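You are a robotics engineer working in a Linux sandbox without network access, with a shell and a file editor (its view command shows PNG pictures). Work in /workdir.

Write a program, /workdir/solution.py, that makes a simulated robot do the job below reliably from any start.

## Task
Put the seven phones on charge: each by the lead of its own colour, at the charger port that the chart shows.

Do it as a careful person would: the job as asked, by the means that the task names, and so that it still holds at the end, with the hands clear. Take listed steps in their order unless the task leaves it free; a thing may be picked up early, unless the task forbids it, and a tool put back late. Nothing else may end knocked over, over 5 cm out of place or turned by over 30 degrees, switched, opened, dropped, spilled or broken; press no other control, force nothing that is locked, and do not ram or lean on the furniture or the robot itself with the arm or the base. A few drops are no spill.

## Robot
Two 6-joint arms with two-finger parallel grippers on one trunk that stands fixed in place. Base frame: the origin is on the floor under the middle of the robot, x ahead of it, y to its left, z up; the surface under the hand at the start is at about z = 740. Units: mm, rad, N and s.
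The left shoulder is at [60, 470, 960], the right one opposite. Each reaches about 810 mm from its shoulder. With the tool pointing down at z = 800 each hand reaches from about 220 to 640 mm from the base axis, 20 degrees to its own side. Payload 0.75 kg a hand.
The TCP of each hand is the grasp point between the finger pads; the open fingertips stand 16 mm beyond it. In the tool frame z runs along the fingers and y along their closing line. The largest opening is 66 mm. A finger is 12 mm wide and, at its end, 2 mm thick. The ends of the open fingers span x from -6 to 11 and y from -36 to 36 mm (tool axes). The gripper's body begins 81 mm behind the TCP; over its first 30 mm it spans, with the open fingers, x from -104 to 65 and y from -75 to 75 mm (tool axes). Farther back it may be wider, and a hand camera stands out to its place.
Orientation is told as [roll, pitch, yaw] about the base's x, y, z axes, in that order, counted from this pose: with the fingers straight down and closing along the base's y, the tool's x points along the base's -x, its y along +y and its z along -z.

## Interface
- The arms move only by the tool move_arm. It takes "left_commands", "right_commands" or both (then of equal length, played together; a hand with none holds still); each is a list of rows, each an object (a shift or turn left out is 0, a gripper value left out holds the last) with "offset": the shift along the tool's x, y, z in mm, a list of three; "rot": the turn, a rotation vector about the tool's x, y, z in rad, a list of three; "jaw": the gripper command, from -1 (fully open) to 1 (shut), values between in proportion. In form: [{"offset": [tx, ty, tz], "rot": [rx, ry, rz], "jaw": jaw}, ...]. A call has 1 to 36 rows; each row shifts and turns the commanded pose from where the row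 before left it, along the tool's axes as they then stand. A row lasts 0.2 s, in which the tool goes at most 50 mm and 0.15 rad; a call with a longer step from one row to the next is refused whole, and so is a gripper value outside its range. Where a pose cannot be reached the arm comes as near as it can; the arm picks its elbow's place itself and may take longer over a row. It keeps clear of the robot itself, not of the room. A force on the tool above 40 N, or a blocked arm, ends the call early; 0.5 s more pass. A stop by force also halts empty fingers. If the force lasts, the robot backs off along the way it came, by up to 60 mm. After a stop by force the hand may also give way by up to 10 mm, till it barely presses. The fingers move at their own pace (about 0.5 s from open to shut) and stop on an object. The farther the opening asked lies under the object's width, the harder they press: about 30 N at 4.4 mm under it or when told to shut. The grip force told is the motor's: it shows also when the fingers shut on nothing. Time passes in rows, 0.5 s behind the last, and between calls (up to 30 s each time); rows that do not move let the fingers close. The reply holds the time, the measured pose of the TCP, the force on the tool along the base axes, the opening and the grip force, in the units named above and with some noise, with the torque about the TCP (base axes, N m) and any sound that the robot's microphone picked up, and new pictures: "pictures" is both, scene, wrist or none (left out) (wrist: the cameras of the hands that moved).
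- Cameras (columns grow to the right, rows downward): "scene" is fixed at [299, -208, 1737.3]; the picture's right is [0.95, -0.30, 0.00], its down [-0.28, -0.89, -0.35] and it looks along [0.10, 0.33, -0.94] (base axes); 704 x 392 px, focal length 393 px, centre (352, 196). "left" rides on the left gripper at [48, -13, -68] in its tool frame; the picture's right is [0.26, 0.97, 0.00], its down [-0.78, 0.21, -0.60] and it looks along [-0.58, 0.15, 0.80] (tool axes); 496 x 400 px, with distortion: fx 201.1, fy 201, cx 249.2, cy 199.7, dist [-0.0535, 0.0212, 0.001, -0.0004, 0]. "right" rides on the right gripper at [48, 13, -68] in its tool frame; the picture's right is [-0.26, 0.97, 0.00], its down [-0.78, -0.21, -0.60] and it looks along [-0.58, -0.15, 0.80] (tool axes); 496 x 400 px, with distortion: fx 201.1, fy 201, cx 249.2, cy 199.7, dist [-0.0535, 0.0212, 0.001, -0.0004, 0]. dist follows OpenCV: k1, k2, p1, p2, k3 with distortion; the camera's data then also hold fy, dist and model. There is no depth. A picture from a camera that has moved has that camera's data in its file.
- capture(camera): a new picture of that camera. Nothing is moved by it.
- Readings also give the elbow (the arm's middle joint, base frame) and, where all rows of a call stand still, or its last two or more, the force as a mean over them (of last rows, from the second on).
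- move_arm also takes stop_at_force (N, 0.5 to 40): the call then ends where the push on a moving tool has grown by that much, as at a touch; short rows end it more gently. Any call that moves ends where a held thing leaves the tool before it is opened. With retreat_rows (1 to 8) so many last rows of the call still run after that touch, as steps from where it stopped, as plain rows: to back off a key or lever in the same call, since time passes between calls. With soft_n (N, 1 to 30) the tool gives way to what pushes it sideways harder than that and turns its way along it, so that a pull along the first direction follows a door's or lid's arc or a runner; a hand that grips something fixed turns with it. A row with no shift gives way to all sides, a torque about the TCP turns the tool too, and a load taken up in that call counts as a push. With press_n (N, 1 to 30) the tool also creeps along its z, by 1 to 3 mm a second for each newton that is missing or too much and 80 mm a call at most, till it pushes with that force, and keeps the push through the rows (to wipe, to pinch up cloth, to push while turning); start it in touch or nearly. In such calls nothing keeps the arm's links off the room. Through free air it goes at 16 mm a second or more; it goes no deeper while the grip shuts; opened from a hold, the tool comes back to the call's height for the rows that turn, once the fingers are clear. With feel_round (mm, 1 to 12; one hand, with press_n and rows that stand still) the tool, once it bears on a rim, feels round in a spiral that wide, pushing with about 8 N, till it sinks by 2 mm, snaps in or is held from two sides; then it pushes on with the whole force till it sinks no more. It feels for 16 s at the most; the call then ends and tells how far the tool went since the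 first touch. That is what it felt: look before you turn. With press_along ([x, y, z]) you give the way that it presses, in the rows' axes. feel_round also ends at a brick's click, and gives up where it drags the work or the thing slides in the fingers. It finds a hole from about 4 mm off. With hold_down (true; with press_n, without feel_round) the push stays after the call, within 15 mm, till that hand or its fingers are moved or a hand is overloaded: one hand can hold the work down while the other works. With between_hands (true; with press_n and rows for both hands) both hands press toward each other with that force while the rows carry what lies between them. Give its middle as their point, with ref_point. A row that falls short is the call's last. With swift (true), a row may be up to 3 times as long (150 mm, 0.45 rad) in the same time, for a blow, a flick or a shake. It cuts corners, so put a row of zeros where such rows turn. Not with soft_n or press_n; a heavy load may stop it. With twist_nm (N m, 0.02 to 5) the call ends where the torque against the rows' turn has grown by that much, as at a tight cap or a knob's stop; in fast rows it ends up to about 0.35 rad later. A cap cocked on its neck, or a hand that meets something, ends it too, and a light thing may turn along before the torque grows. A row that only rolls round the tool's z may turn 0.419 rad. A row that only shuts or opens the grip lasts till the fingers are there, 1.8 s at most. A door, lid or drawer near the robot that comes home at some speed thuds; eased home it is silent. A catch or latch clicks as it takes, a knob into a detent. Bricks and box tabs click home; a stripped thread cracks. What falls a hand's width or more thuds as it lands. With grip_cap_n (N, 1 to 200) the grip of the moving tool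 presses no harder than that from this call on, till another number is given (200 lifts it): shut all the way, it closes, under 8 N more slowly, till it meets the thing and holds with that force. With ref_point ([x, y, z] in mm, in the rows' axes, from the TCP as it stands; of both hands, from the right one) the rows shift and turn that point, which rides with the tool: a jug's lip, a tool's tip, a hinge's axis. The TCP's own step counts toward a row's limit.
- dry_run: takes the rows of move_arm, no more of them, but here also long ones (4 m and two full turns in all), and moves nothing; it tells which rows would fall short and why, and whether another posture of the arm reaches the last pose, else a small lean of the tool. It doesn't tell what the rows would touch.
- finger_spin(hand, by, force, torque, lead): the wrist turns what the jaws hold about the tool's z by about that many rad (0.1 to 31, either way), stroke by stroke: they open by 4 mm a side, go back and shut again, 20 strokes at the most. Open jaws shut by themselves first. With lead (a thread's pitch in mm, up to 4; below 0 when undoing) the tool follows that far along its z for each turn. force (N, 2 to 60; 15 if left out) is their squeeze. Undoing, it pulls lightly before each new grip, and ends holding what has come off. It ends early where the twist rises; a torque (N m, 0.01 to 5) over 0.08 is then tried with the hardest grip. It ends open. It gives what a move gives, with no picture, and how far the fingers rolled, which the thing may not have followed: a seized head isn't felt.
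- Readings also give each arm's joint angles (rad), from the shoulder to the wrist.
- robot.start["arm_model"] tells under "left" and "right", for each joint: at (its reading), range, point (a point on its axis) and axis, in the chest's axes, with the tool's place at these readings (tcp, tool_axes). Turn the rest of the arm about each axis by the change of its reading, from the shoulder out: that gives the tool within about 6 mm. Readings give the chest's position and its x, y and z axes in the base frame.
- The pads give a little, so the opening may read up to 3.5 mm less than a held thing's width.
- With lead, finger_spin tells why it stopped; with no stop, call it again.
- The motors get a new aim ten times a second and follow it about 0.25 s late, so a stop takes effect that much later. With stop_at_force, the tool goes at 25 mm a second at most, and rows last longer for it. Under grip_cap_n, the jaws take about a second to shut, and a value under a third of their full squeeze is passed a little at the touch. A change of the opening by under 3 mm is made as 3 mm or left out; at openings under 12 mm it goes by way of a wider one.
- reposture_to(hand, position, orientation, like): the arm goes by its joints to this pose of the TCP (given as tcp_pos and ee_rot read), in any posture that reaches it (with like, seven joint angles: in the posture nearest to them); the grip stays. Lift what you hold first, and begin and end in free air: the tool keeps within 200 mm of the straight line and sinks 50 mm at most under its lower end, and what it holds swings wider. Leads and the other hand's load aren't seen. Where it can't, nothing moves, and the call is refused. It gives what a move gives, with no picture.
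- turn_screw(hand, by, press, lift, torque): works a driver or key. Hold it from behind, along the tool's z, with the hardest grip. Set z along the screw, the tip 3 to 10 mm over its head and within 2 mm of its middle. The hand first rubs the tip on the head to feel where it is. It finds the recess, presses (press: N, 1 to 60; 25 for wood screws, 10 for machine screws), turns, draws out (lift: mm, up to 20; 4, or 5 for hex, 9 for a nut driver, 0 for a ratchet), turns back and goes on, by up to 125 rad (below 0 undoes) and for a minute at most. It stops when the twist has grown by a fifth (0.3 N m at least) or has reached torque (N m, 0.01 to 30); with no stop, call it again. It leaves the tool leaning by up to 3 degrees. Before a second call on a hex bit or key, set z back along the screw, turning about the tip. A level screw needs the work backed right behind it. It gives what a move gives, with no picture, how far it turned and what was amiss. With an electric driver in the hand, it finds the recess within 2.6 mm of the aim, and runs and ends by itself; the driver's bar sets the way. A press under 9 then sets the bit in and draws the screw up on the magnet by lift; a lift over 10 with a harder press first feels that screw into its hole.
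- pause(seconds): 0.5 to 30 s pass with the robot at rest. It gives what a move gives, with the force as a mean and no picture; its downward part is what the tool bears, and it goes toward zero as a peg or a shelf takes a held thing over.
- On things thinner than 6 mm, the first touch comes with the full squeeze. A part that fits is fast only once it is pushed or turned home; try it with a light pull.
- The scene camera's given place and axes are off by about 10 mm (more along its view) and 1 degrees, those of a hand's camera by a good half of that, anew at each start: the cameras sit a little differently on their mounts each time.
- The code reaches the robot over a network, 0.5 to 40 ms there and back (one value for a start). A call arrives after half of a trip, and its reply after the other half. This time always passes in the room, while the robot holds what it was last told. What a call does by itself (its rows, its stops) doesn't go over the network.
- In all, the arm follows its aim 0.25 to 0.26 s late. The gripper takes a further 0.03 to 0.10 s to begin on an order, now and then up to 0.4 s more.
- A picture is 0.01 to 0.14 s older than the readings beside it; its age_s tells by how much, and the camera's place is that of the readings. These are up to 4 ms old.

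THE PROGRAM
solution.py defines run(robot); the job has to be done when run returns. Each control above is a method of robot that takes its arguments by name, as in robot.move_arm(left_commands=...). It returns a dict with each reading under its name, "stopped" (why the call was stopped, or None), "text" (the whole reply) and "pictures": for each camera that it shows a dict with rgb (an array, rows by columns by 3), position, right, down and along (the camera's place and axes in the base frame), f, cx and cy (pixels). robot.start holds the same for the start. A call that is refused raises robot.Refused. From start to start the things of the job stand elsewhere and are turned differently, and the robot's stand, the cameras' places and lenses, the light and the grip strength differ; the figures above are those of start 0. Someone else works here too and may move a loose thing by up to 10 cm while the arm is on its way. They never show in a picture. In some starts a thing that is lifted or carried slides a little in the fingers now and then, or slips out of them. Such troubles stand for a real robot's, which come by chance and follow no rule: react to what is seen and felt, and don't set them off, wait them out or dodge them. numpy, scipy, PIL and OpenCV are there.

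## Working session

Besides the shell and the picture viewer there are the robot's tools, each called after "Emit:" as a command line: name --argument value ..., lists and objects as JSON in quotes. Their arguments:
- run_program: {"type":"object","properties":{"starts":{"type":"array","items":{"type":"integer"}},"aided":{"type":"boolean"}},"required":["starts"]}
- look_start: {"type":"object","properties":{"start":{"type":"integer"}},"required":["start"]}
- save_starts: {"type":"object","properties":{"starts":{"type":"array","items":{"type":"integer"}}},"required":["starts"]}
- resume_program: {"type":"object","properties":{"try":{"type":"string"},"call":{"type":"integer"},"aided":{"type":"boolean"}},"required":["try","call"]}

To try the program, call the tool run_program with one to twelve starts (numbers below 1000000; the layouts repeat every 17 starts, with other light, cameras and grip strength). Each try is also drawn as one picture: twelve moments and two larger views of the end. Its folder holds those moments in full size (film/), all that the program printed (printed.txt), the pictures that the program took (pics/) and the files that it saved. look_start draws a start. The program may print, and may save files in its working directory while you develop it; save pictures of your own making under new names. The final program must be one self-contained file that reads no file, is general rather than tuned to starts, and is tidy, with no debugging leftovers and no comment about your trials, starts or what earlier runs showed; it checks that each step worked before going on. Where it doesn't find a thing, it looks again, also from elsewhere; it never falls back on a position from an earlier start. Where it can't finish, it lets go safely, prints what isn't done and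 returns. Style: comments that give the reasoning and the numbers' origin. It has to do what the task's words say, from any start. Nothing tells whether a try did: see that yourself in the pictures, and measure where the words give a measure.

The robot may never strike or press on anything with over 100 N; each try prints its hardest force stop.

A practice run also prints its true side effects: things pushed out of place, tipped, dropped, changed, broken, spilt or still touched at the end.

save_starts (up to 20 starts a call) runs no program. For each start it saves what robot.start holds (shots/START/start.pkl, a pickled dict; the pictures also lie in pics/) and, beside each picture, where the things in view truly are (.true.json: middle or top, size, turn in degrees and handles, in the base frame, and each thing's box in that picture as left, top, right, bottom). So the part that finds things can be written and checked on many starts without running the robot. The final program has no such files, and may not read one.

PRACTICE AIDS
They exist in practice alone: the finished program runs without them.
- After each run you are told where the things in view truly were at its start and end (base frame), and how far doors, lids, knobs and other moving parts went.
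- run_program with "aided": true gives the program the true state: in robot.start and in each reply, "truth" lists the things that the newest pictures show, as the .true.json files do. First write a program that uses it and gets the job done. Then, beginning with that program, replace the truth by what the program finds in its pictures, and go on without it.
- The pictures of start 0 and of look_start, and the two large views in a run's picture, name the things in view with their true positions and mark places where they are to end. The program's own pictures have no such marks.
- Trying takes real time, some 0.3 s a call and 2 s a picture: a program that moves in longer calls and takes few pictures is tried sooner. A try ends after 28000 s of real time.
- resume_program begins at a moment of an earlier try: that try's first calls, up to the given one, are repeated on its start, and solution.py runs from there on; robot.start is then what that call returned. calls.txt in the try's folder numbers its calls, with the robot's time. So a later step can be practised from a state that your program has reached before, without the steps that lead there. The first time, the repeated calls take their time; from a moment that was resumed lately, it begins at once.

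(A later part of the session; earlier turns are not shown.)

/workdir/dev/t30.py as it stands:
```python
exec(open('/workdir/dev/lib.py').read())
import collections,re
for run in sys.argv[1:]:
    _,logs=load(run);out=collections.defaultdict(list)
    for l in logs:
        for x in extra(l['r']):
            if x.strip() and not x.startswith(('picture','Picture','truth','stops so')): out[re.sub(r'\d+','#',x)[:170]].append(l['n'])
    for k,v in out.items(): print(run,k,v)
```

Emit:
run_program --starts '[111,117,114,106,104,115,103,107,100,110]' --aided true

```text
start 111: the program ran to its end; ended at 880 s after 446 calls; force stops 2, the hardest at 40 N; side effects: none; picture: runs/032_start111/film.png
truly, at the start (base frame, mm): red lead middle [283.0, 310.0, 742.0]; wide red plug middle [389.0, 282.0, 744.0], turned -117.0 degrees; narrow red plug middle [366.0, 242.0, 744.0], turned -117.0 degrees; white lead middle [397.0, 444.0, 742.0]; wide white plug middle [505.0, 420.0, 744.0], turned -114.0 degrees; narrow white plug middle [484.0, 379.0, 744.0], turned -114.0 degrees; green lead middle [298.0, 120.0, 743.0]; wide green plug middle [407.0, 99.0, 744.0], turned -113.0 degrees; narrow green plug middle [387.0, 58.0, 744.0], turned -113.0 degrees; yellow lead middle [340.0, 195.0, 742.0]; wide yellow plug middle [450.0, 206.0, 744.0], turned -97.0 degrees; narrow yellow plug middle [442.0, 160.0, 744.0], turned -97.0 degrees; blue lead middle [382.0, -2.0, 742.0]; wide blue plug middle [483.0, -45.0, 744.0], turned -125.0 degrees; narrow blue plug middle [455.0, -81.0, 744.0], turned -125.0 degrees; purple lead middle [367.0, 114.0, 742.0]
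truly, at the end (base frame, mm): red lead middle [283.0, 310.0, 742.0]; wide red plug middle [389.0, 282.0, 744.0], turned -117.0 degrees; narrow red plug middle [366.0, 242.0, 744.0], turned -117.0 degrees; white lead middle [397.0, 444.0, 742.0]; wide white plug middle [505.0, 420.0, 744.0], turned -114.0 degrees; narrow white plug middle [484.0, 379.0, 744.0], turned -114.0 degrees; green lead middle [442.0, 129.0, 763.0]; wide green plug middle [500.0, 44.0, 760.0], turned -91.0 degrees; narrow green plug middle [550.0, 174.0, 795.0], turned -90.0 degrees; yellow lead middle [330.0, 153.0, 742.0]; wide yellow plug middle [450.0, 205.0, 744.0], turned -88.0 degrees; narrow yellow plug middle [394.0, 36.0, 744.0], turned -138.0 degrees; blue lead middle [252.0, -19.0, 742.0]; wide blue plug middle [373.0, -2.0, 744.0], turned -95.0 degrees; narrow blue plug middle [331.0, -96.0, 744.0], turned -105.0 degrees; purple lead middle [431.0, -92.0, 762.0]
The narrow purple plug: the plug does not come out.
[('green', 'narrow'), ('green', 'wide'), ('purple', 'narrow'), ('purple', 'wide')]

start 117: the program ran to its end; ended at 882 s after 390 calls; force stops 0; side effects: none; picture: runs/032_start117/film.png
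truly, at the start (base frame, mm): red lead middle [384.0, 207.0, 742.0]; wide red plug middle [481.0, 257.0, 744.0], turned -75.0 degrees; narrow red plug middle [491.0, 212.0, 744.0], turned -75.0 degrees; white lead middle [397.0, 467.0, 742.0]; wide white plug middle [502.0, 434.0, 744.0], turned -120.0 degrees; narrow white plug middle [477.0, 395.0, 744.0], turned -120.0 degrees; green lead middle [384.0, 98.0, 744.0]; wide green plug middle [487.0, 132.0, 744.0], turned -85.0 degrees; narrow green plug middle [492.0, 87.0, 744.0], turned -86.0 degrees; yellow lead middle [301.0, 98.0, 744.0]; wide yellow plug middle [405.0, 138.0, 744.0], turned -83.0 degrees; narrow yellow plug middle [408.0, 91.0, 744.0], turned -79.0 degrees; blue lead middle [392.0, -180.0, 742.0]; wide blue plug middle [477.0, -134.0, 744.0], turned -54.0 degrees; narrow blue plug middle [503.0, -172.0, 744.0], turned -54.0 degrees; purple lead middle [364.0, 53.0, 743.0]
truly, at the end (base frame, mm): red lead middle [446.0, 274.0, 761.0]; wide red plug middle [501.0, 182.0, 760.0], turned -90.0 degrees; narrow red plug middle [550.0, 341.0, 795.0], turned -87.0 degrees; white lead middle [424.0, 260.0, 772.0]; wide white plug middle [500.0, 228.0, 760.0], turned 90.0 degrees; narrow white plug middle [550.0, 258.0, 795.0], turned 90.0 degrees; green lead middle [384.0, 98.0, 744.0]; wide green plug middle [487.0, 132.0, 744.0], turned -85.0 degrees; narrow green plug middle [492.0, 87.0, 744.0], turned -86.0 degrees; yellow lead middle [301.0, 98.0, 744.0]; wide yellow plug middle [405.0, 138.0, 744.0], turned -83.0 degrees; narrow yellow plug middle [408.0, 91.0, 745.0], turned -79.0 degrees; blue lead middle [392.0, -180.0, 742.0]; wide blue plug middle [477.0, -134.0, 744.0], turned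 -54.0 degrees; narrow blue plug middle [503.0, -172.0, 744.0], turned -54.0 degrees; purple lead middle [364.0, 53.0, 743.0]
[('red', 'narrow'), ('red', 'wide'), ('white', 'narrow'), ('white', 'wide')]

start 114: the program ran to its end; ended at 866 s after 436 calls; force stops 1, the hardest at 40 N; side effects: none; picture: runs/032_start114/film.png
truly, at the start (base frame, mm): red lead middle [252.0, 260.0, 742.0]; wide red plug middle [359.0, 284.0, 744.0], turned -90.0 degrees; narrow red plug middle [357.0, 238.0, 744.0], turned -90.0 degrees; white lead middle [333.0, 421.0, 742.0]; wide white plug middle [443.0, 435.0, 744.0], turned -95.0 degrees; narrow white plug middle [436.0, 390.0, 744.0], turned -95.0 degrees; green lead middle [275.0, 135.0, 742.0]; wide green plug middle [380.0, 170.0, 744.0], turned -84.0 degrees; narrow green plug middle [383.0, 124.0, 744.0], turned -84.0 degrees; yellow lead middle [371.0, 187.0, 743.0]; wide yellow plug middle [474.0, 221.0, 744.0], turned -84.0 degrees; narrow yellow plug middle [477.0, 175.0, 744.0], turned -84.0 degrees; blue lead middle [298.0, -40.0, 743.0]; wide blue plug middle [408.0, -37.0, 745.0], turned -98.0 degrees; narrow blue plug middle [398.0, -80.0, 744.0], turned -101.0 degrees; purple lead middle [338.0, 11.0, 743.0]
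truly, at the end (base frame, mm): red lead middle [252.0, 260.0, 742.0]; wide red plug middle [359.0, 284.0, 744.0], turned -89.0 degrees; narrow red plug middle [357.0, 238.0, 744.0], turned -90.0 degrees; white lead middle [443.0, 332.0, 763.0]; wide white plug middle [500.0, 278.0, 760.0], turned -91.0 degrees; narrow white plug middle [550.0, 308.0, 795.0], turned -90.0 degrees; green lead middle [259.0, 110.0, 743.0]; wide green plug middle [378.0, 157.0, 744.0], turned -82.0 degrees; narrow green plug middle [333.0, 11.0, 744.0], turned -128.0 degrees; yellow lead middle [428.0, 138.0, 765.0]; wide yellow plug middle [500.0, 186.0, 760.0], turned -90.0 degrees; narrow yellow plug middle [550.0, 139.0, 795.0], turned -89.0 degrees; blue lead middle [298.0, -40.0, 743.0]; wide blue plug middle [408.0, -37.0, 745.0], turned -98.0 degrees; narrow blue plug middle [398.0, -80.0, 744.0], turned -101.0 degrees; purple lead middle [317.0, 9.0, 743.0]
The narrow yellow plug: the plug does not come out.
[('white', 'narrow'), ('white', 'wide'), ('yellow', 'narrow'), ('yellow', 'wide')]

start 106: the program ran to its end; ended at 825 s after 399 calls; force stops 3, the hardest at 40 N; side effects: none; picture: runs/032_start106/film.png
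truly, at the start (base frame, mm): red lead middle [314.0, 289.0, 744.0]; wide red plug middle [409.0, 346.0, 745.0], turned -72.0 degrees; narrow red plug middle [422.0, 297.0, 744.0], turned -71.0 degrees; white lead middle [276.0, 388.0, 742.0]; wide white plug middle [347.0, 472.0, 744.0], turned -53.0 degrees; narrow white plug middle [374.0, 434.0, 744.0], turned -53.0 degrees; green lead middle [391.0, 71.0, 743.0]; wide green plug middle [470.0, 147.0, 744.0], turned -59.0 degrees; narrow green plug middle [492.0, 107.0, 744.0], turned -59.0 degrees; yellow lead middle [368.0, 282.0, 742.0]; wide yellow plug middle [470.0, 241.0, 744.0], turned -123.0 degrees; narrow yellow plug middle [443.0, 204.0, 744.0], turned -124.0 degrees; blue lead middle [285.0, -118.0, 742.0]; wide blue plug middle [370.0, -48.0, 744.0], turned -62.0 degrees; narrow blue plug middle [389.0, -89.0, 744.0], turned -62.0 degrees; purple lead middle [362.0, 37.0, 743.0]
truly, at the end (base frame, mm): red lead middle [448.0, 325.0, 762.0]; wide red plug middle [500.0, 232.0, 760.0], turned -90.0 degrees; narrow red plug middle [550.0, 392.0, 796.0], turned -90.0 degrees; white lead middle [276.0, 388.0, 742.0]; wide white plug middle [347.0, 472.0, 744.0], turned -53.0 degrees; narrow white plug middle [374.0, 434.0, 744.0], turned -53.0 degrees; green lead middle [412.0, -30.0, 742.0]; wide green plug middle [430.0, 81.0, 744.0], turned -18.0 degrees; narrow green plug middle [449.0, 64.0, 744.0], turned -6.0 degrees; yellow lead middle [368.0, 282.0, 742.0]; wide yellow plug middle [470.0, 241.0, 744.0], turned -123.0 degrees; narrow yellow plug middle [443.0, 204.0, 744.0], turned -124.0 degrees; blue lead middle [273.0, -93.0, 742.0]; wide blue plug middle [341.0, 9.0, 744.0], turned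 -56.0 degrees; narrow blue plug middle [394.0, -130.0, 744.0], turned -94.0 degrees; purple lead middle [429.0, -42.0, 765.0]
The narrow purple plug: the plug does not come out.
[('purple', 'narrow'), ('purple', 'wide'), ('red', 'narrow'), ('red', 'wide')]

start 104: the program ran to its end; ended at 887 s after 436 calls; force stops 2, the hardest at 40 N; side effects: none; picture: runs/032_start104/film.png
truly, at the start (base frame, mm): red lead middle [339.0, 298.0, 742.0]; wide red plug middle [449.0, 303.0, 744.0], turned -99.0 degrees; narrow red plug middle [440.0, 258.0, 744.0], turned -99.0 degrees; white lead middle [412.0, 377.0, 742.0]; wide white plug middle [485.0, 460.0, 744.0], turned -54.0 degrees; narrow white plug middle [511.0, 422.0, 744.0], turned -54.0 degrees; green lead middle [379.0, 160.0, 743.0]; wide green plug middle [488.0, 154.0, 744.0], turned -104.0 degrees; narrow green plug middle [475.0, 111.0, 744.0], turned -102.0 degrees; yellow lead middle [286.0, 169.0, 743.0]; wide yellow plug middle [395.0, 200.0, 744.0], turned -85.0 degrees; narrow yellow plug middle [390.0, 154.0, 744.0], turned -85.0 degrees; blue lead middle [305.0, -131.0, 742.0]; wide blue plug middle [401.0, -78.0, 744.0], turned -74.0 degrees; narrow blue plug middle [412.0, -123.0, 744.0], turned -74.0 degrees; purple lead middle [295.0, -28.0, 742.0]
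truly, at the end (base frame, mm): red lead middle [339.0, 298.0, 742.0]; wide red plug middle [449.0, 303.0, 744.0], turned -99.0 degrees; narrow red plug middle [440.0, 258.0, 744.0], turned -99.0 degrees; white lead middle [412.0, 377.0, 742.0]; wide white plug middle [485.0, 460.0, 744.0], turned -54.0 degrees; narrow white plug middle [511.0, 422.0, 744.0], turned -54.0 degrees; green lead middle [443.0, 128.0, 762.0]; wide green plug middle [500.0, 44.0, 760.0], turned -91.0 degrees; narrow green plug middle [550.0, 174.0, 795.0], turned -90.0 degrees; yellow lead middle [281.0, 166.0, 742.0]; wide yellow plug middle [395.0, 200.0, 744.0], turned -84.0 degrees; blue lead middle [257.0, -66.0, 742.0]; wide blue plug middle [342.0, 28.0, 744.0], turned -71.0 degrees; narrow blue plug middle [358.0, -168.0, 744.0], turned -127.0 degrees; purple lead middle [429.0, -90.0, 765.0]; wide purple plug middle [500.0, -48.0, 760.0], turned -90.0 degrees
The narrow green plug: the fingers are 6.7 mm apart, which is not the plug's width.
The narrow purple plug: the plug does not come out.
While laying the plug down, stopped in row 4 (right hand): the force on the tool passed its limit at 40 N (the readings are from after the stop); the commanded pose is now the measured one.
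[('green', 'narrow'), ('green', 'wide'), ('purple', 'narrow'), ('purple', 'wide')]

start 115: the program ran to its end; ended at 1040 s after 505 calls; force stops 2, the hardest at 44 N; side effects: none; picture: runs/032_start115/film.png
truly, at the start (base frame, mm): red lead middle [375.0, 221.0, 742.0]; wide red plug middle [468.0, 280.0, 744.0], turned -70.0 degrees; narrow red plug middle [482.0, 236.0, 744.0], turned -70.0 degrees; white lead middle [438.0, 304.0, 742.0]; wide white plug middle [530.0, 364.0, 744.0], turned -68.0 degrees; narrow white plug middle [545.0, 320.0, 744.0], turned -68.0 degrees; green lead middle [381.0, 18.0, 742.0]; wide green plug middle [481.0, 56.0, 744.0], turned -84.0 degrees; narrow green plug middle [492.0, 11.0, 744.0], turned -81.0 degrees; yellow lead middle [308.0, 117.0, 742.0]; wide yellow plug middle [391.0, 189.0, 744.0], turned -61.0 degrees; narrow yellow plug middle [412.0, 148.0, 744.0], turned -61.0 degrees; blue lead middle [287.0, -60.0, 742.0]; wide blue plug middle [394.0, -69.0, 744.0], turned -107.0 degrees; narrow blue plug middle [383.0, -113.0, 744.0], turned -109.0 degrees; purple lead middle [285.0, 23.0, 744.0]
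truly, at the end (base frame, mm): red lead middle [301.0, 339.0, 742.0]; wide red plug middle [424.0, 331.0, 744.0], turned -102.0 degrees; narrow red plug middle [359.0, 244.0, 744.0], turned -129.0 degrees; white lead middle [427.0, 246.0, 766.0]; wide white plug middle [500.0, 228.0, 760.0], turned -90.0 degrees; narrow white plug middle [550.0, 258.0, 795.0], turned -90.0 degrees; green lead middle [381.0, 18.0, 742.0]; wide green plug middle [481.0, 56.0, 744.0], turned -84.0 degrees; narrow green plug middle [492.0, 11.0, 744.0], turned -82.0 degrees; yellow lead middle [308.0, 117.0, 742.0]; wide yellow plug middle [391.0, 189.0, 744.0], turned -61.0 degrees; narrow yellow plug middle [412.0, 148.0, 744.0], turned -61.0 degrees; blue lead middle [245.0, -91.0, 742.0]; wide blue plug middle [361.0, -50.0, 744.0], turned -85.0 degrees; narrow blue plug middle [325.0, -181.0, 744.0], turned -126.0 degrees; purple lead middle [431.0, -91.0, 762.0]
The wide red plug: the fingers shut on something else than the plug alone.
The wide red plug: stopped in row 4 (left hand): the force on the tool passed its limit at 44 N (the readings are from after the stop); the commanded pose is now the measured one.
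[('purple', 'narrow'), ('purple', 'wide'), ('white', 'narrow'), ('white', 'wide')]

start 103: the program ran to its end; ended at 835 s after 403 calls; force stops 2, the hardest at 40 N; side effects: none; picture: runs/032_start103/film.png
truly, at the start (base frame, mm): red lead middle [412.0, 334.0, 744.0]; wide red plug middle [520.0, 365.0, 744.0], turned -104.0 degrees; narrow red plug middle [506.0, 321.0, 744.0], turned -105.0 degrees; white lead middle [333.0, 344.0, 742.0]; wide white plug middle [427.0, 403.0, 744.0], turned -70.0 degrees; narrow white plug middle [440.0, 359.0, 744.0], turned -70.0 degrees; green lead middle [287.0, 57.0, 742.0]; wide green plug middle [388.0, 100.0, 744.0], turned -80.0 degrees; narrow green plug middle [395.0, 54.0, 744.0], turned -80.0 degrees; yellow lead middle [304.0, 218.0, 742.0]; wide yellow plug middle [412.0, 239.0, 744.0], turned -91.0 degrees; narrow yellow plug middle [409.0, 193.0, 744.0], turned -91.0 degrees; blue lead middle [276.0, -42.0, 742.0]; wide blue plug middle [379.0, -81.0, 744.0], turned -123.0 degrees; narrow blue plug middle [352.0, -118.0, 744.0], turned -123.0 degrees; purple lead middle [371.0, 59.0, 746.0]
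truly, at the end (base frame, mm): red lead middle [412.0, 334.0, 744.0]; wide red plug middle [520.0, 365.0, 744.0], turned -104.0 degrees; narrow red plug middle [506.0, 321.0, 744.0], turned -105.0 degrees; white lead middle [333.0, 344.0, 742.0]; wide white plug middle [427.0, 403.0, 744.0], turned -70.0 degrees; narrow white plug middle [440.0, 359.0, 744.0], turned -70.0 degrees; green lead middle [443.0, 126.0, 763.0]; wide green plug middle [500.0, 44.0, 760.0], turned -91.0 degrees; narrow green plug middle [550.0, 174.0, 796.0], turned -90.0 degrees; yellow lead middle [289.0, 224.0, 742.0]; wide yellow plug middle [412.0, 239.0, 744.0], turned -91.0 degrees; narrow yellow plug middle [370.0, 156.0, 744.0], turned -108.0 degrees; blue lead middle [235.0, -49.0, 742.0]; wide blue plug middle [343.0, -23.0, 744.0], turned -96.0 degrees; narrow blue plug middle [328.0, -126.0, 744.0], turned -122.0 degrees; purple lead middle [429.0, -85.0, 763.0]
The wide green plug: the plug does not come out.
While laying the plug down, stopped in row 5 (left hand): the force on the tool passed its limit at 40 N (the readings are from after the stop); the commanded pose is now the measured one.
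[('green', 'narrow'), ('green', 'wide'), ('purple', 'narrow'), ('purple', 'wide')]

start 107: the program crashed; ended at 507 s after 241 calls; force stops 0; side effects: ch white lead a is still touched; picture: runs/032_start107/film.png
truly, at the start (base frame, mm): red lead middle [407.0, 319.0, 744.0]; wide red plug middle [498.0, 376.0, 744.0], turned -103.0 degrees; narrow red plug middle [486.0, 332.0, 744.0], turned -103.0 degrees; white lead middle [320.0, 286.0, 742.0]; wide white plug middle [417.0, 340.0, 744.0], turned -73.0 degrees; narrow white plug middle [428.0, 295.0, 744.0], turned -73.0 degrees; green lead middle [277.0, 87.0, 742.0]; wide green plug middle [387.0, 96.0, 744.0], turned -97.0 degrees; narrow green plug middle [378.0, 51.0, 744.0], turned -97.0 degrees; yellow lead middle [279.0, 150.0, 742.0]; wide yellow plug middle [386.0, 176.0, 744.0], turned -88.0 degrees; narrow yellow plug middle [385.0, 130.0, 744.0], turned -88.0 degrees; blue lead middle [376.0, -104.0, 742.0]; wide blue plug middle [481.0, -71.0, 744.0], turned -85.0 degrees; narrow blue plug middle [483.0, -118.0, 744.0], turned -85.0 degrees; purple lead middle [407.0, 50.0, 742.0]
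truly, at the end (base frame, mm): red lead middle [407.0, 318.0, 743.0]; wide red plug middle [501.0, 376.0, 744.0], turned -102.0 degrees; narrow red plug middle [487.0, 331.0, 744.0], turned -100.0 degrees; white lead middle [324.0, 300.0, 757.0]; wide white plug middle [253.0, 423.0, 781.0], turned 45.0 degrees; narrow white plug middle [467.0, 280.0, 744.0], turned -90.0 degrees; green lead middle [254.0, 87.0, 742.0]; wide green plug middle [382.0, 95.0, 744.0], turned -94.0 degrees; narrow green plug middle [317.0, -1.0, 744.0], turned -123.0 degrees; yellow lead middle [279.0, 155.0, 742.0]; wide yellow plug middle [386.0, 176.0, 744.0], turned -88.0 degrees; narrow yellow plug middle [385.0, 130.0, 744.0], turned -89.0 degrees; blue lead middle [426.0, 31.0, 763.0]; wide blue plug middle [500.0, 90.0, 760.0], turned -90.0 degrees; narrow blue plug middle [550.0, 6.0, 796.0], turned -92.0 degrees; purple lead middle [312.0, -28.0, 743.0]
The wide white plug: the left hand stopped short.
Traceback (most recent call last):
  File "solution.py", line 2098, in attempt
    action(*ends)
    ~~~~~~^^^^^^^
  File "solution.py", line 1924, in draw_out
    self.lay_out([hand.shifted(3 * Z) for hand in way])
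    ~~~~~~~~~~~~^^^^^^^^^^^^^^^^^^^^^^^^^^^^^^^^^^^^^^^
  File "solution.py", line 1874, in lay_out
    arm.go(hand, pace=8)
    ~~~~~~^^^^^^^^^^^^^^
  File "solution.py", line 967, in go
    self.check_arrival()
    ~~~~~~~~~~~~~~~~~~^^
  File "solution.py", line 977, in check_arrival
    raise Trouble(f"the {self.side} hand stopped short")
<run_path>.Trouble: the left hand stopped short

During handling of the above exception, another exception occurred:

Traceback (most recent call last):
  File "solution.py", line 2269, in run
    job.attempt(job.draw_out, end)
    ~~~~~~~~~~~^^^^^^^^^^^^^^^^^^^
  File "solution.py", line 2103, in attempt
    self.recover()
    ~~~~~~~~~~~~^^
  File "solution.py", line 1964, in recover
    elif place := self.free_place(hold.end, hold.grip, hold.tip):
                  ~~~~~~~~~~~~~~~^^^^^^^^^^^^^^^^^^^^^^^^^^^^^^^
  File "solution.py", line 1654, in free_place
    crowded = sample(cv2.blur(self.foreign(end, self.seen[end]), (23, 29)), cells(middles - 5 * X))
                                                ~~~~~~~~~^^^^^
KeyError: End(colour='white', plug=Plug(name='wide', length=27.3, width=16.4, height=8.75, tongue=9.0, tip_width=12.0, tip_height=2.7))

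start 100: the program ran to its end; ended at 868 s after 397 calls; force stops 1, the hardest at 40 N; side effects: none; picture: runs/032_start100/film.png
truly, at the start (base frame, mm): red lead middle [384.0, 207.0, 742.0]; wide red plug middle [481.0, 257.0, 744.0], turned -75.0 degrees; narrow red plug middle [491.0, 212.0, 744.0], turned -75.0 degrees; white lead middle [396.0, 467.0, 742.0]; wide white plug middle [502.0, 434.0, 744.0], turned -120.0 degrees; narrow white plug middle [477.0, 395.0, 744.0], turned -120.0 degrees; green lead middle [384.0, 98.0, 744.0]; wide green plug middle [487.0, 132.0, 744.0], turned -85.0 degrees; narrow green plug middle [492.0, 87.0, 744.0], turned -86.0 degrees; yellow lead middle [301.0, 98.0, 744.0]; wide yellow plug middle [405.0, 138.0, 744.0], turned -83.0 degrees; narrow yellow plug middle [408.0, 91.0, 744.0], turned -79.0 degrees; blue lead middle [392.0, -180.0, 742.0]; wide blue plug middle [477.0, -134.0, 744.0], turned -54.0 degrees; narrow blue plug middle [503.0, -172.0, 744.0], turned -54.0 degrees; purple lead middle [364.0, 53.0, 743.0]
truly, at the end (base frame, mm): red lead middle [446.0, 274.0, 760.0]; wide red plug middle [500.0, 182.0, 760.0], turned -91.0 degrees; narrow red plug middle [550.0, 341.0, 795.0], turned -87.0 degrees; white lead middle [433.0, 224.0, 762.0]; wide white plug middle [500.0, 228.0, 760.0], turned -91.0 degrees; narrow white plug middle [550.0, 258.0, 796.0], turned -90.0 degrees; green lead middle [384.0, 98.0, 744.0]; wide green plug middle [487.0, 132.0, 744.0], turned -85.0 degrees; narrow green plug middle [492.0, 87.0, 744.0], turned -86.0 degrees; yellow lead middle [301.0, 98.0, 744.0]; wide yellow plug middle [405.0, 138.0, 744.0], turned -82.0 degrees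; narrow yellow plug middle [408.0, 91.0, 745.0], turned -79.0 degrees; blue lead middle [392.0, -180.0, 742.0]; wide blue plug middle [477.0, -134.0, 744.0], turned -54.0 degrees; narrow blue plug middle [503.0, -172.0, 744.0], turned -54.0 degrees; purple lead middle [364.0, 53.0, 743.0]
the left hand stopped short.
[('red', 'narrow'), ('red', 'wide'), ('white', 'narrow'), ('white', 'wide')]

start 110: the program ran to its end; ended at 818 s after 396 calls; force stops 1, the hardest at 40 N; side effects: none; picture: runs/032_start110/film.png
truly, at the start (base frame, mm): red lead middle [250.0, 216.0, 742.0]; wide red plug middle [326.0, 295.0, 744.0], turned -56.0 degrees; narrow red plug middle [350.0, 256.0, 744.0], turned -56.0 degrees; white lead middle [345.0, 347.0, 742.0]; wide white plug middle [452.0, 372.0, 744.0], turned -89.0 degrees; narrow white plug middle [451.0, 326.0, 744.0], turned -89.0 degrees; green lead middle [278.0, 82.0, 742.0]; wide green plug middle [380.0, 123.0, 744.0], turned -80.0 degrees; narrow green plug middle [385.0, 78.0, 744.0], turned -80.0 degrees; yellow lead middle [356.0, 119.0, 743.0]; wide yellow plug middle [463.0, 148.0, 744.0], turned -88.0 degrees; narrow yellow plug middle [463.0, 102.0, 744.0], turned -88.0 degrees; blue lead middle [284.0, -134.0, 742.0]; wide blue plug middle [382.0, -85.0, 744.0], turned -76.0 degrees; narrow blue plug middle [391.0, -130.0, 744.0], turned -76.0 degrees; purple lead middle [288.0, -60.0, 742.0]
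truly, at the end (base frame, mm): red lead middle [250.0, 216.0, 742.0]; wide red plug middle [326.0, 295.0, 744.0], turned -56.0 degrees; narrow red plug middle [350.0, 256.0, 744.0], turned -56.0 degrees; white lead middle [345.0, 347.0, 742.0]; wide white plug middle [452.0, 372.0, 744.0], turned -89.0 degrees; narrow white plug middle [451.0, 326.0, 744.0], turned -89.0 degrees; green lead middle [277.0, 69.0, 744.0]; wide green plug middle [391.0, 140.0, 744.0], turned -69.0 degrees; narrow green plug middle [354.0, -33.0, 745.0], turned -124.0 degrees; yellow lead middle [430.0, 85.0, 761.0]; wide yellow plug middle [500.0, 136.0, 760.0], turned -90.0 degrees; narrow yellow plug middle [550.0, 90.0, 795.0], turned -89.0 degrees; blue lead middle [251.0, -84.0, 742.0]; wide blue plug middle [325.0, 23.0, 744.0], turned -57.0 degrees; narrow blue plug middle [362.0, -166.0, 744.0], turned -120.0 degrees; purple lead middle [432.0, -94.0, 762.0]
The narrow yellow plug: the plug does not come out.
[('purple', 'narrow'), ('purple', 'wide'), ('yellow', 'narrow'), ('yellow', 'wide')]
```

```bash
cd /workdir && for s in 111 117 114 106 104 115 103 107 100 110; do echo "== $s"; grep -E 'relay|TROUBLE|UNSEAT|BUG| laying | pull | cord ' runs/032_start$s/notes.txt | cut -c1-150 | awk '/ pull /{n++; if(n%3!=1) {last=$0; next}} {print}'; done
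```

```text
== 111
#203   cord 0 1.00
#282 ===== relay out purple narrow
#282   laying right 330 [-235. -380.    0.] 60.00 1.61
#293   pull 4 [-0.01 -0.05 -0.1 ] [-2.5 -5.5  3.2] False
#296   pull 13 [-0.2  -0.27 -0.34] [10.8 -2.   4.2] False
#299   pull 22 [-1.49  0.09 -2.08] [10.7 -9.1  7.4] False
#302 TROUBLE the plug does not come out
#313 UNSEAT purple narrow
#327 ===== relay purple
#328   relay purple -3.23 [-186.92 -109.57    2.  ] -38.10 2 right
#328   laying right 250 [-265. -160.    0.] -0.00 0.52
#331   cord 0 1.00
== 117
#203 ===== relay out white wide
#203   laying left 330 [-235.  420.    0.] -90.00 1.59
#214   pull 4 [-0.01  0.25  0.12] [4.  1.3 3.9] False
#217   pull 13 [-1.43 -0.05 -0.22] [10.9  0.1  6.6] False
#220   pull 22 [-21.66  -9.08 -12.79] [ 5.4  9.9 20.1] True
#262 ===== relay white
#264   relay white -3.95 [-147.73  241.1     2.  ] 47.82 0 left
#264   laying left 240 [-265.  340.    0.] -0.00 1.25
#266   cord 0 1.00
== 114
#148   cord 0 1.00
#231 ===== relay out yellow narrow
#231   laying left 330 [-250.  300.    0.] -75.00 1.81
#241   pull 4 [-0.1  -0.06  0.19] [1.  4.5 3.3] False
#244   pull 13 [ 0.27 -0.17  0.16] [4.7 7.6 6.5] False
#247   pull 22 [-0.14 -0.58 -0.48] [15.8  4.3  8.7] False
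#251 TROUBLE the plug does not come out
#262 UNSEAT yellow narrow
#276 ===== relay yellow
#277   relay yellow -2.53 [-218.97  -46.34    2.  ] -49.40 4 left
#277   laying left 260 [-265.   40.    0.] -0.00 0.22
#279   cord 0 1.00
== 106
#231 ===== relay out purple narrow
#231   laying right 330 [-235. -400.    0.] 90.00 2.23
#241   pull 4 [-0.09  0.37  0.04] [ 1.4 -4.7  3.7] False
#244   pull 13 [-0.14  1.03  0.32] [  4.  -11.4   5.8] False
#247   pull 22 [-0.48  1.78  0.02] [  6.3 -18.3  10.3] False
#249 TROUBLE the plug does not come out
#260 UNSEAT purple narrow
#276 ===== relay purple
#277   relay purple -1.78 [-214.7  -139.73    2.  ] 69.06 6 right
#277   laying right 270 [-265. -220.    0.] -0.00 0.53
#279   cord 0 1.00
== 104
#124 TROUBLE the fingers are 6.7 mm apart, which is not the plug's width
#261 ===== relay out purple narrow
#261   laying right 330 [-235. -380.    0.] 60.00 1.38
#272   pull 4 [-0.11 -0.02  0.07] [ 1.6 -0.9  3.6] False
#275   pull 13 [-0.31  0.13  0.16] [ 6.2 -6.   4.7] False
#278   pull 22 [-0.26  0.61 -0.11] [  7.  -11.6  10.2] False
#281 TROUBLE the plug does not come out
#298 ===== relay purple
#300   relay purple -3.91 [ -88.66 -244.38    2.  ] 29.38 0 right
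#300   laying right 240 [-235. -160.    0.] -0.00 0.07
#302   cord 4 1.00
#346 UNSEAT purple narrow
== 115
#264 ===== relay out white wide
#264   laying left 330 [-265.  340.    0.] -45.00 1.17
#275   pull 4 [-0.22 -0.05 -0.59] [2.2 0.3 3.3] False
#278   pull 13 [-0.45 -0.04 -0.63] [12.2  0.5  4.3] False
#281   pull 22 [-4.63 -0.05 -3.02] [16.7  1.6  5.7] False
#320 ===== relay white
#322   relay white -3.86 [-246.97  178.92    2.  ] -86.18 0 left
#322   laying left 240 [-250.  160.    0.] -0.00 0.35
#324   cord 0 0.97
#377 TROUBLE the fingers shut on something else than the plug alone
#399 TROUBLE stopped in row 4 (left hand): the force on the tool passed its limit at 44 N (the readings are from after the stop); the commanded pose i
== 103
#240 ===== relay out green wide
#240   laying left 330 [-265. -120.    0.] 45.00 1.49
#250   pull 4 [-0.19  0.35  0.21] [0.1 4.8 4.9] False
#253   pull 13 [-0.99  1.02  0.23] [4.1 9.2 8.5] False
#256   pull 22 [-3.63  1.39 -2.05] [ 8.3 13.4 12.5] False
#258 TROUBLE the plug does not come out
#266 UNSEAT green wide
#279 ===== relay green
#280   relay green -3.98 [-172.55   16.69    2.  ] -16.95 0 left
#280   laying left 240 [-265.   20.    0.] -0.00 0.05
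#282   cord -1 1.00
== 107
#214 ===== relay out white wide
#214   laying left 330 [-265.  340.    0.] -45.00 1.18
#224   pull 4 [-0.01  0.08 -0.27] [ 2.5 -1.   6.1] False
#227   pull 13 [-0.37 -0.11 -0.21] [10.3  1.   7.5] False
#230   pull 22 [-2.12 -0.43 -0.7 ] [15.   2.6  8.3] False
#233   pull 31 [-28.05 -12.25 -13.52] [10.4  2.7 12.4] True
#241 TROUBLE the left hand stopped short
== 100
#206 ===== relay out white wide
#206   laying left 330 [-235.  420.    0.] -90.00 1.59
#217   pull 4 [-0.03  0.15  0.17] [2.7 0.7 5. ] False
#220   pull 13 [-0.21  0.29 -0.17] [10.7  2.5  7. ] False
#223   pull 22 [-0.81  0.63 -0.48] [15.9  3.6  9. ] False
#255 ===== relay white
#257   relay white -1.57 [-304.92  354.12    2.  ] 87.31 4 left
#257   laying left 260 [-265.  340.    0.] -0.00 1.25
#259   cord 13 0.29
#260 TROUBLE the left hand stopped short
== 110
#216 ===== relay out yellow narrow
#216   laying left 330 [-250.  200.    0.] -60.00 2.04
#227   pull 4 [-0.09  0.07  0.13] [-2.9  4.4  3.2] False
#230   pull 13 [-0.25  0.32  0.2 ] [5.2 6.8 7.5] False
#233   pull 22 [-0.73  0.53  0.38] [10.9 10.5  8.8] False
#236 TROUBLE the plug does not come out
#247 UNSEAT yellow narrow
#260 ===== relay yellow
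#261   relay yellow -2.63 [-228.68   33.25    2.  ] -81.49 4 left
#261   laying left 260 [-265.   80.    0.] -0.00 0.52
#263   cord 1 0.99
```

```bash
cd /workdir && for s in 111 114 106 104 103 110 115; do echo "== $s"; grep -E ' pull | shut ' runs/032_start$s/notes.txt | grep -B1 -E ' pull ' | cut -c1-150 | tail -n 7; done; python dev/t30.py 032_111 032_114 032_104 | cut -c1-200 | tail -40
```

```text
== 111
#294   pull 7 [-0.1  -0.24 -0.2 ] [ 4.5 -1.7  3.3] False
#295   pull 10 [-0.2  -0.23 -0.25] [ 5.2 -6.   1.1] False
#296   pull 13 [-0.2  -0.27 -0.34] [10.8 -2.   4.2] False
#297   pull 16 [-0.3  -0.36 -0.35] [10.2 -5.2  4.6] False
#298   pull 19 [-0.47 -0.46 -1.06] [  7.4 -10.    5.9] False
#299   pull 22 [-1.49  0.09 -2.08] [10.7 -9.1  7.4] False
#300   pull 25 [-1.78  0.04 -2.74] [ 10.9 -10.8   8.6] False
== 114
#243   pull 10 [ 0.29 -0.11  0.11] [3.3 6.5 7.2] False
#244   pull 13 [ 0.27 -0.17  0.16] [4.7 7.6 6.5] False
#245   pull 16 [ 0.2  -0.22  0.11] [10.2  4.9  7.2] False
#246   pull 19 [ 0.09 -0.42  0.08] [12.   4.7  7.6] False
#247   pull 22 [-0.14 -0.58 -0.48] [15.8  4.3  8.7] False
#248   pull 25 [-1.21 -0.88 -1.92] [10.9  9.7 11. ] False
#249   pull 28 [-1.4  -0.97 -2.13] [17.6  8.8  9. ] False
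== 106
#241   pull 4 [-0.09  0.37  0.04] [ 1.4 -4.7  3.7] False
#242   pull 7 [-0.05  0.62  0.37] [ 2.  -7.1  3.9] False
#243   pull 10 [-0.16  0.75  0.41] [ 3.8 -8.9  4.5] False
#244   pull 13 [-0.14  1.03  0.32] [  4.  -11.4   5.8] False
#245   pull 16 [-0.15  1.33  0.11] [  4.8 -12.6   5.5] False
#246   pull 19 [-0.15  1.66  0.05] [  5.7 -15.2   6.6] False
#247   pull 22 [-0.48  1.78  0.02] [  6.3 -18.3  10.3] False
== 104
#273   pull 7 [-0.21 -0.02  0.17] [ 2.6 -3.5  4.2] False
#274   pull 10 [-0.21 -0.02  0.17] [ 4.3 -5.   5.6] False
#275   pull 13 [-0.31  0.13  0.16] [ 6.2 -6.   4.7] False
#276   pull 16 [-0.3   0.08  0.24] [ 4.8 -9.4  7.6] False
#277   pull 19 [-0.24  0.26  0.07] [  3.5 -13.2   9.6] False
#278   pull 22 [-0.26  0.61 -0.11] [  7.  -11.6  10.2] False
#279   pull 25 [-0.28  0.77 -0.71] [  5.5 -15.   11.4] False
== 103
#250   pull 4 [-0.19  0.35  0.21] [0.1 4.8 4.9] False
#251   pull 7 [-0.36  0.59  0.24] [-0.4  8.7  5. ] False
#252   pull 10 [-0.76  0.94  0.11] [3.6 6.5 6.4] False
#253   pull 13 [-0.99  1.02  0.23] [4.1 9.2 8.5] False
#254   pull 16 [-1.67  1.09  0.12] [ 5.3  9.1 10. ] False
#255   pull 19 [-2.2   1.18 -0.11] [9.7 7.4 9.1] False
#256   pull 22 [-3.63  1.39 -2.05] [ 8.3 13.4 12.5] False
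== 110
#228   pull 7 [-0.09  0.08  0.05] [3.1 2.8 5.7] False
#229   pull 10 [-0.19  0.22  0.16] [0.6 7.3 5.3] False
#230   pull 13 [-0.25  0.32  0.2 ] [5.2 6.8 7.5] False
#231   pull 16 [-0.36  0.33  0.19] [12.1  2.4  8.3] False
#232   pull 19 [-0.46  0.47  0.33] [8.4 9.1 7.3] False
#233   pull 22 [-0.73  0.53  0.38] [10.9 10.5  8.8] False
#234   pull 25 [-1.    0.67 -0.11] [10.7 12.4 10.9] False
== 115
#276   pull 7 [-0.33 -0.01 -0.48] [5.5 0.1 4.1] False
#277   pull 10 [-0.35  0.06 -0.52] [8.5 1.7 3.2] False
#278   pull 13 [-0.45 -0.04 -0.63] [12.2  0.5  4.3] False
#279   pull 16 [-0.67  0.05 -0.79] [13.4  1.1  3. ] False
#280   pull 19 [-2.56  0.16 -2.46] [12.4  2.   7.7] False
#281   pull 22 [-4.63 -0.05 -3.02] [16.7  1.6  5.7] False
#282   pull 25 [-26.12 -13.83 -13.39] [5.7 1.7 8.9] True
032_111 heard: snap [98, 143, 264, 388, 428]
032_111 stopped in row # (right hand): the force on the tool passed its limit at # N (the readings are from after the stop); the commanded pose is now the measured one [265, 429]
032_111 stopped in row # (right hand): the arm was blocked; the commanded pose is now the measured one [301]
032_111 heard: pop [303]
032_114 heard: snap [65, 103, 214, 383, 417]
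032_114 stopped in row # (left hand): the force on the tool passed its limit at # N (the readings are from after the stop); the commanded pose is now the measured one [215]
032_114 stopped in row # (left hand): the arm was blocked; the commanded pose is now the measured one [250]
032_114 heard: pop [252]
032_104 heard: snap [98, 161, 244, 377, 418]
032_104 stopped in row # (right hand): the arm was blocked; the commanded pose is now the measured one [280]
032_104 stopped in row # (right hand): the force on the tool passed its limit at # N (the readings are from after the stop); the commanded pose is now the measured one [282, 419]
032_104 heard: pop [309]
```

```bash
cd /workdir && cat dev/t53.py; cat dev/mos.py; cat dev/lib.py | head -50
```

```text
exec(open('/workdir/dev/lib.py').read())
run=sys.argv[1];a,b=map(int,sys.argv[2:4])
start,logs=load(run)
prev=None
for l in logs:
    if a<=l['n']<=b:
        r=l['r'];ar=l['args']
        s=ar.get('hand') or ('left' if 'left_commands' in ar else 'right')
        print(l['n'],'REPOST' if 'position' in ar else len(ar.get(s+'_commands',[])),s[0],np.round(r[s+'_tcp_pos'],1),np.round(r[s+'_ee_rot'],2),np.round(np.array(r[s+'_joint angles'])[JOINTS],2),np.round(r[s+'_force']),r[s+'_opening'],round(r['clock'],1),(r['stopped'] or '')[:30],np.round(ar['position'],1) if 'position' in ar else '', np.round(ar['orientation'],2) if 'position' in ar else '')
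import sys,glob,cv2,numpy as np
# cols scale run:call,call ... (first mosaic at or after each call)
cols=int(sys.argv[1]);sc=float(sys.argv[2]);ims=[]
for a in sys.argv[3:]:
    r,cs=a.split(':');fs=sorted(glob.glob('/workdir/runs/'+r.replace('_','_start')+'/mos/*.png'))
    for f in (fs if cs=='' else [next((f for f in fs if int(f[-8:-4])>=int(c)),fs[-1]) for c in cs.split(',')]):
        im=cv2.imread(f);cv2.putText(im,r,(100,390),0,.8,(255,255,255),2)
        ims.append(cv2.resize(im,None,fx=sc,fy=sc,interpolation=cv2.INTER_AREA))
while len(ims)%cols: ims.append(np.zeros_like(ims[0]))
cv2.imwrite('/workdir/v/a.png',np.vstack([np.hstack(ims[i:i+cols]) for i in range(0,len(ims),cols)]))
import pickle,glob,time,sys
exec(''.join(open(f).read() for f in sorted(glob.glob('/workdir/src/[a-y]_*.py'))))
exec(open('/workdir/dev/devbase.py').read())
def told(r,s): return Pose(Rotation.from_euler('xyz',r[s+'_ee_rot']).as_matrix()@DOWN,r[s+'_tcp_pos'])
def replay(logs,start,s,cmd=None):
    "yields log entry, commanded pose"
    cmd=cmd or told(start,s)
    for l in logs:
        for row in l['args'].get(s+'_commands',[]): cmd=cmd@Pose(turn(np.round(row.get('rot',[0,0,0]),3)),np.round(row.get('offset',[0,0,0]),1))
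        if s+'_commands' in l['args']:
            if l['r']['stopped']: cmd=told(l['r'],s)
            yield l,cmd
class Fake:
    class Refused(Exception): pass
    def __init__(s,start): s.start=start;s.n=0
    def reposture_to(s,**k): raise s.Refused()
def grid(ims,cols,out='v/a.png'):
    ims=list(ims)
    while len(ims)%cols: ims.append(np.zeros_like(ims[0]))
    cv2.imwrite(out,np.vstack([np.hstack(ims[i:i+cols]) for i in range(0,len(ims),cols)]))
def note(*a): print(*[fmt(x) for x in a])
def views(run,upto=9999):
    "replays the calibration of a Job run; yields (call, arm, picture, log entry)"
    start,logs=load(run)
    arms={s:Arm(Fake(start),s) for s in('left','right')};sh={s:[] for s in arms}
    for l in logs:
        if l['n']>upto: break
        for s,a in arms.items():
            if s+'_commands' not in l['args']: continue
            a.read(l['r'])
            if s not in l['r']['pictures']: continue
            rgb(l['r']['pictures'][s]);p=a.picture();sh[s].append((p,a.opening))
            if len(sh[s])==2: a.mount=fit_mount(s,sh[s])
            if len(sh[s])>2: a.locate(p,len(sh[s])==3);yield l['n'],a,p,l

def load(run,pictures=True):
    "start, logs; each picture gets 'file', and rgb(p) reads it"
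    d=glob.glob('/workdir/runs/'+run.replace('_start','_').replace('_','_start'))[0]
    start,logs=pickle.load(open(d+'/log.pkl','rb'))
    ps=[p for l in logs for p in l['r']['pictures'].values()]
    fs=sorted(glob.glob(d+'/pics/*.png'),key=lambda f:int(f.split('/')[-1].split('_')[0]))
    for p,f in zip(ps,fs[len(fs)-len(ps):]): p['file']=f
    return start,logs
def rgb(p):
    if 'rgb' not in p: p['rgb']=cv2.imread(p['file'])[:,:,::-1].copy()
    return p['rgb']
```

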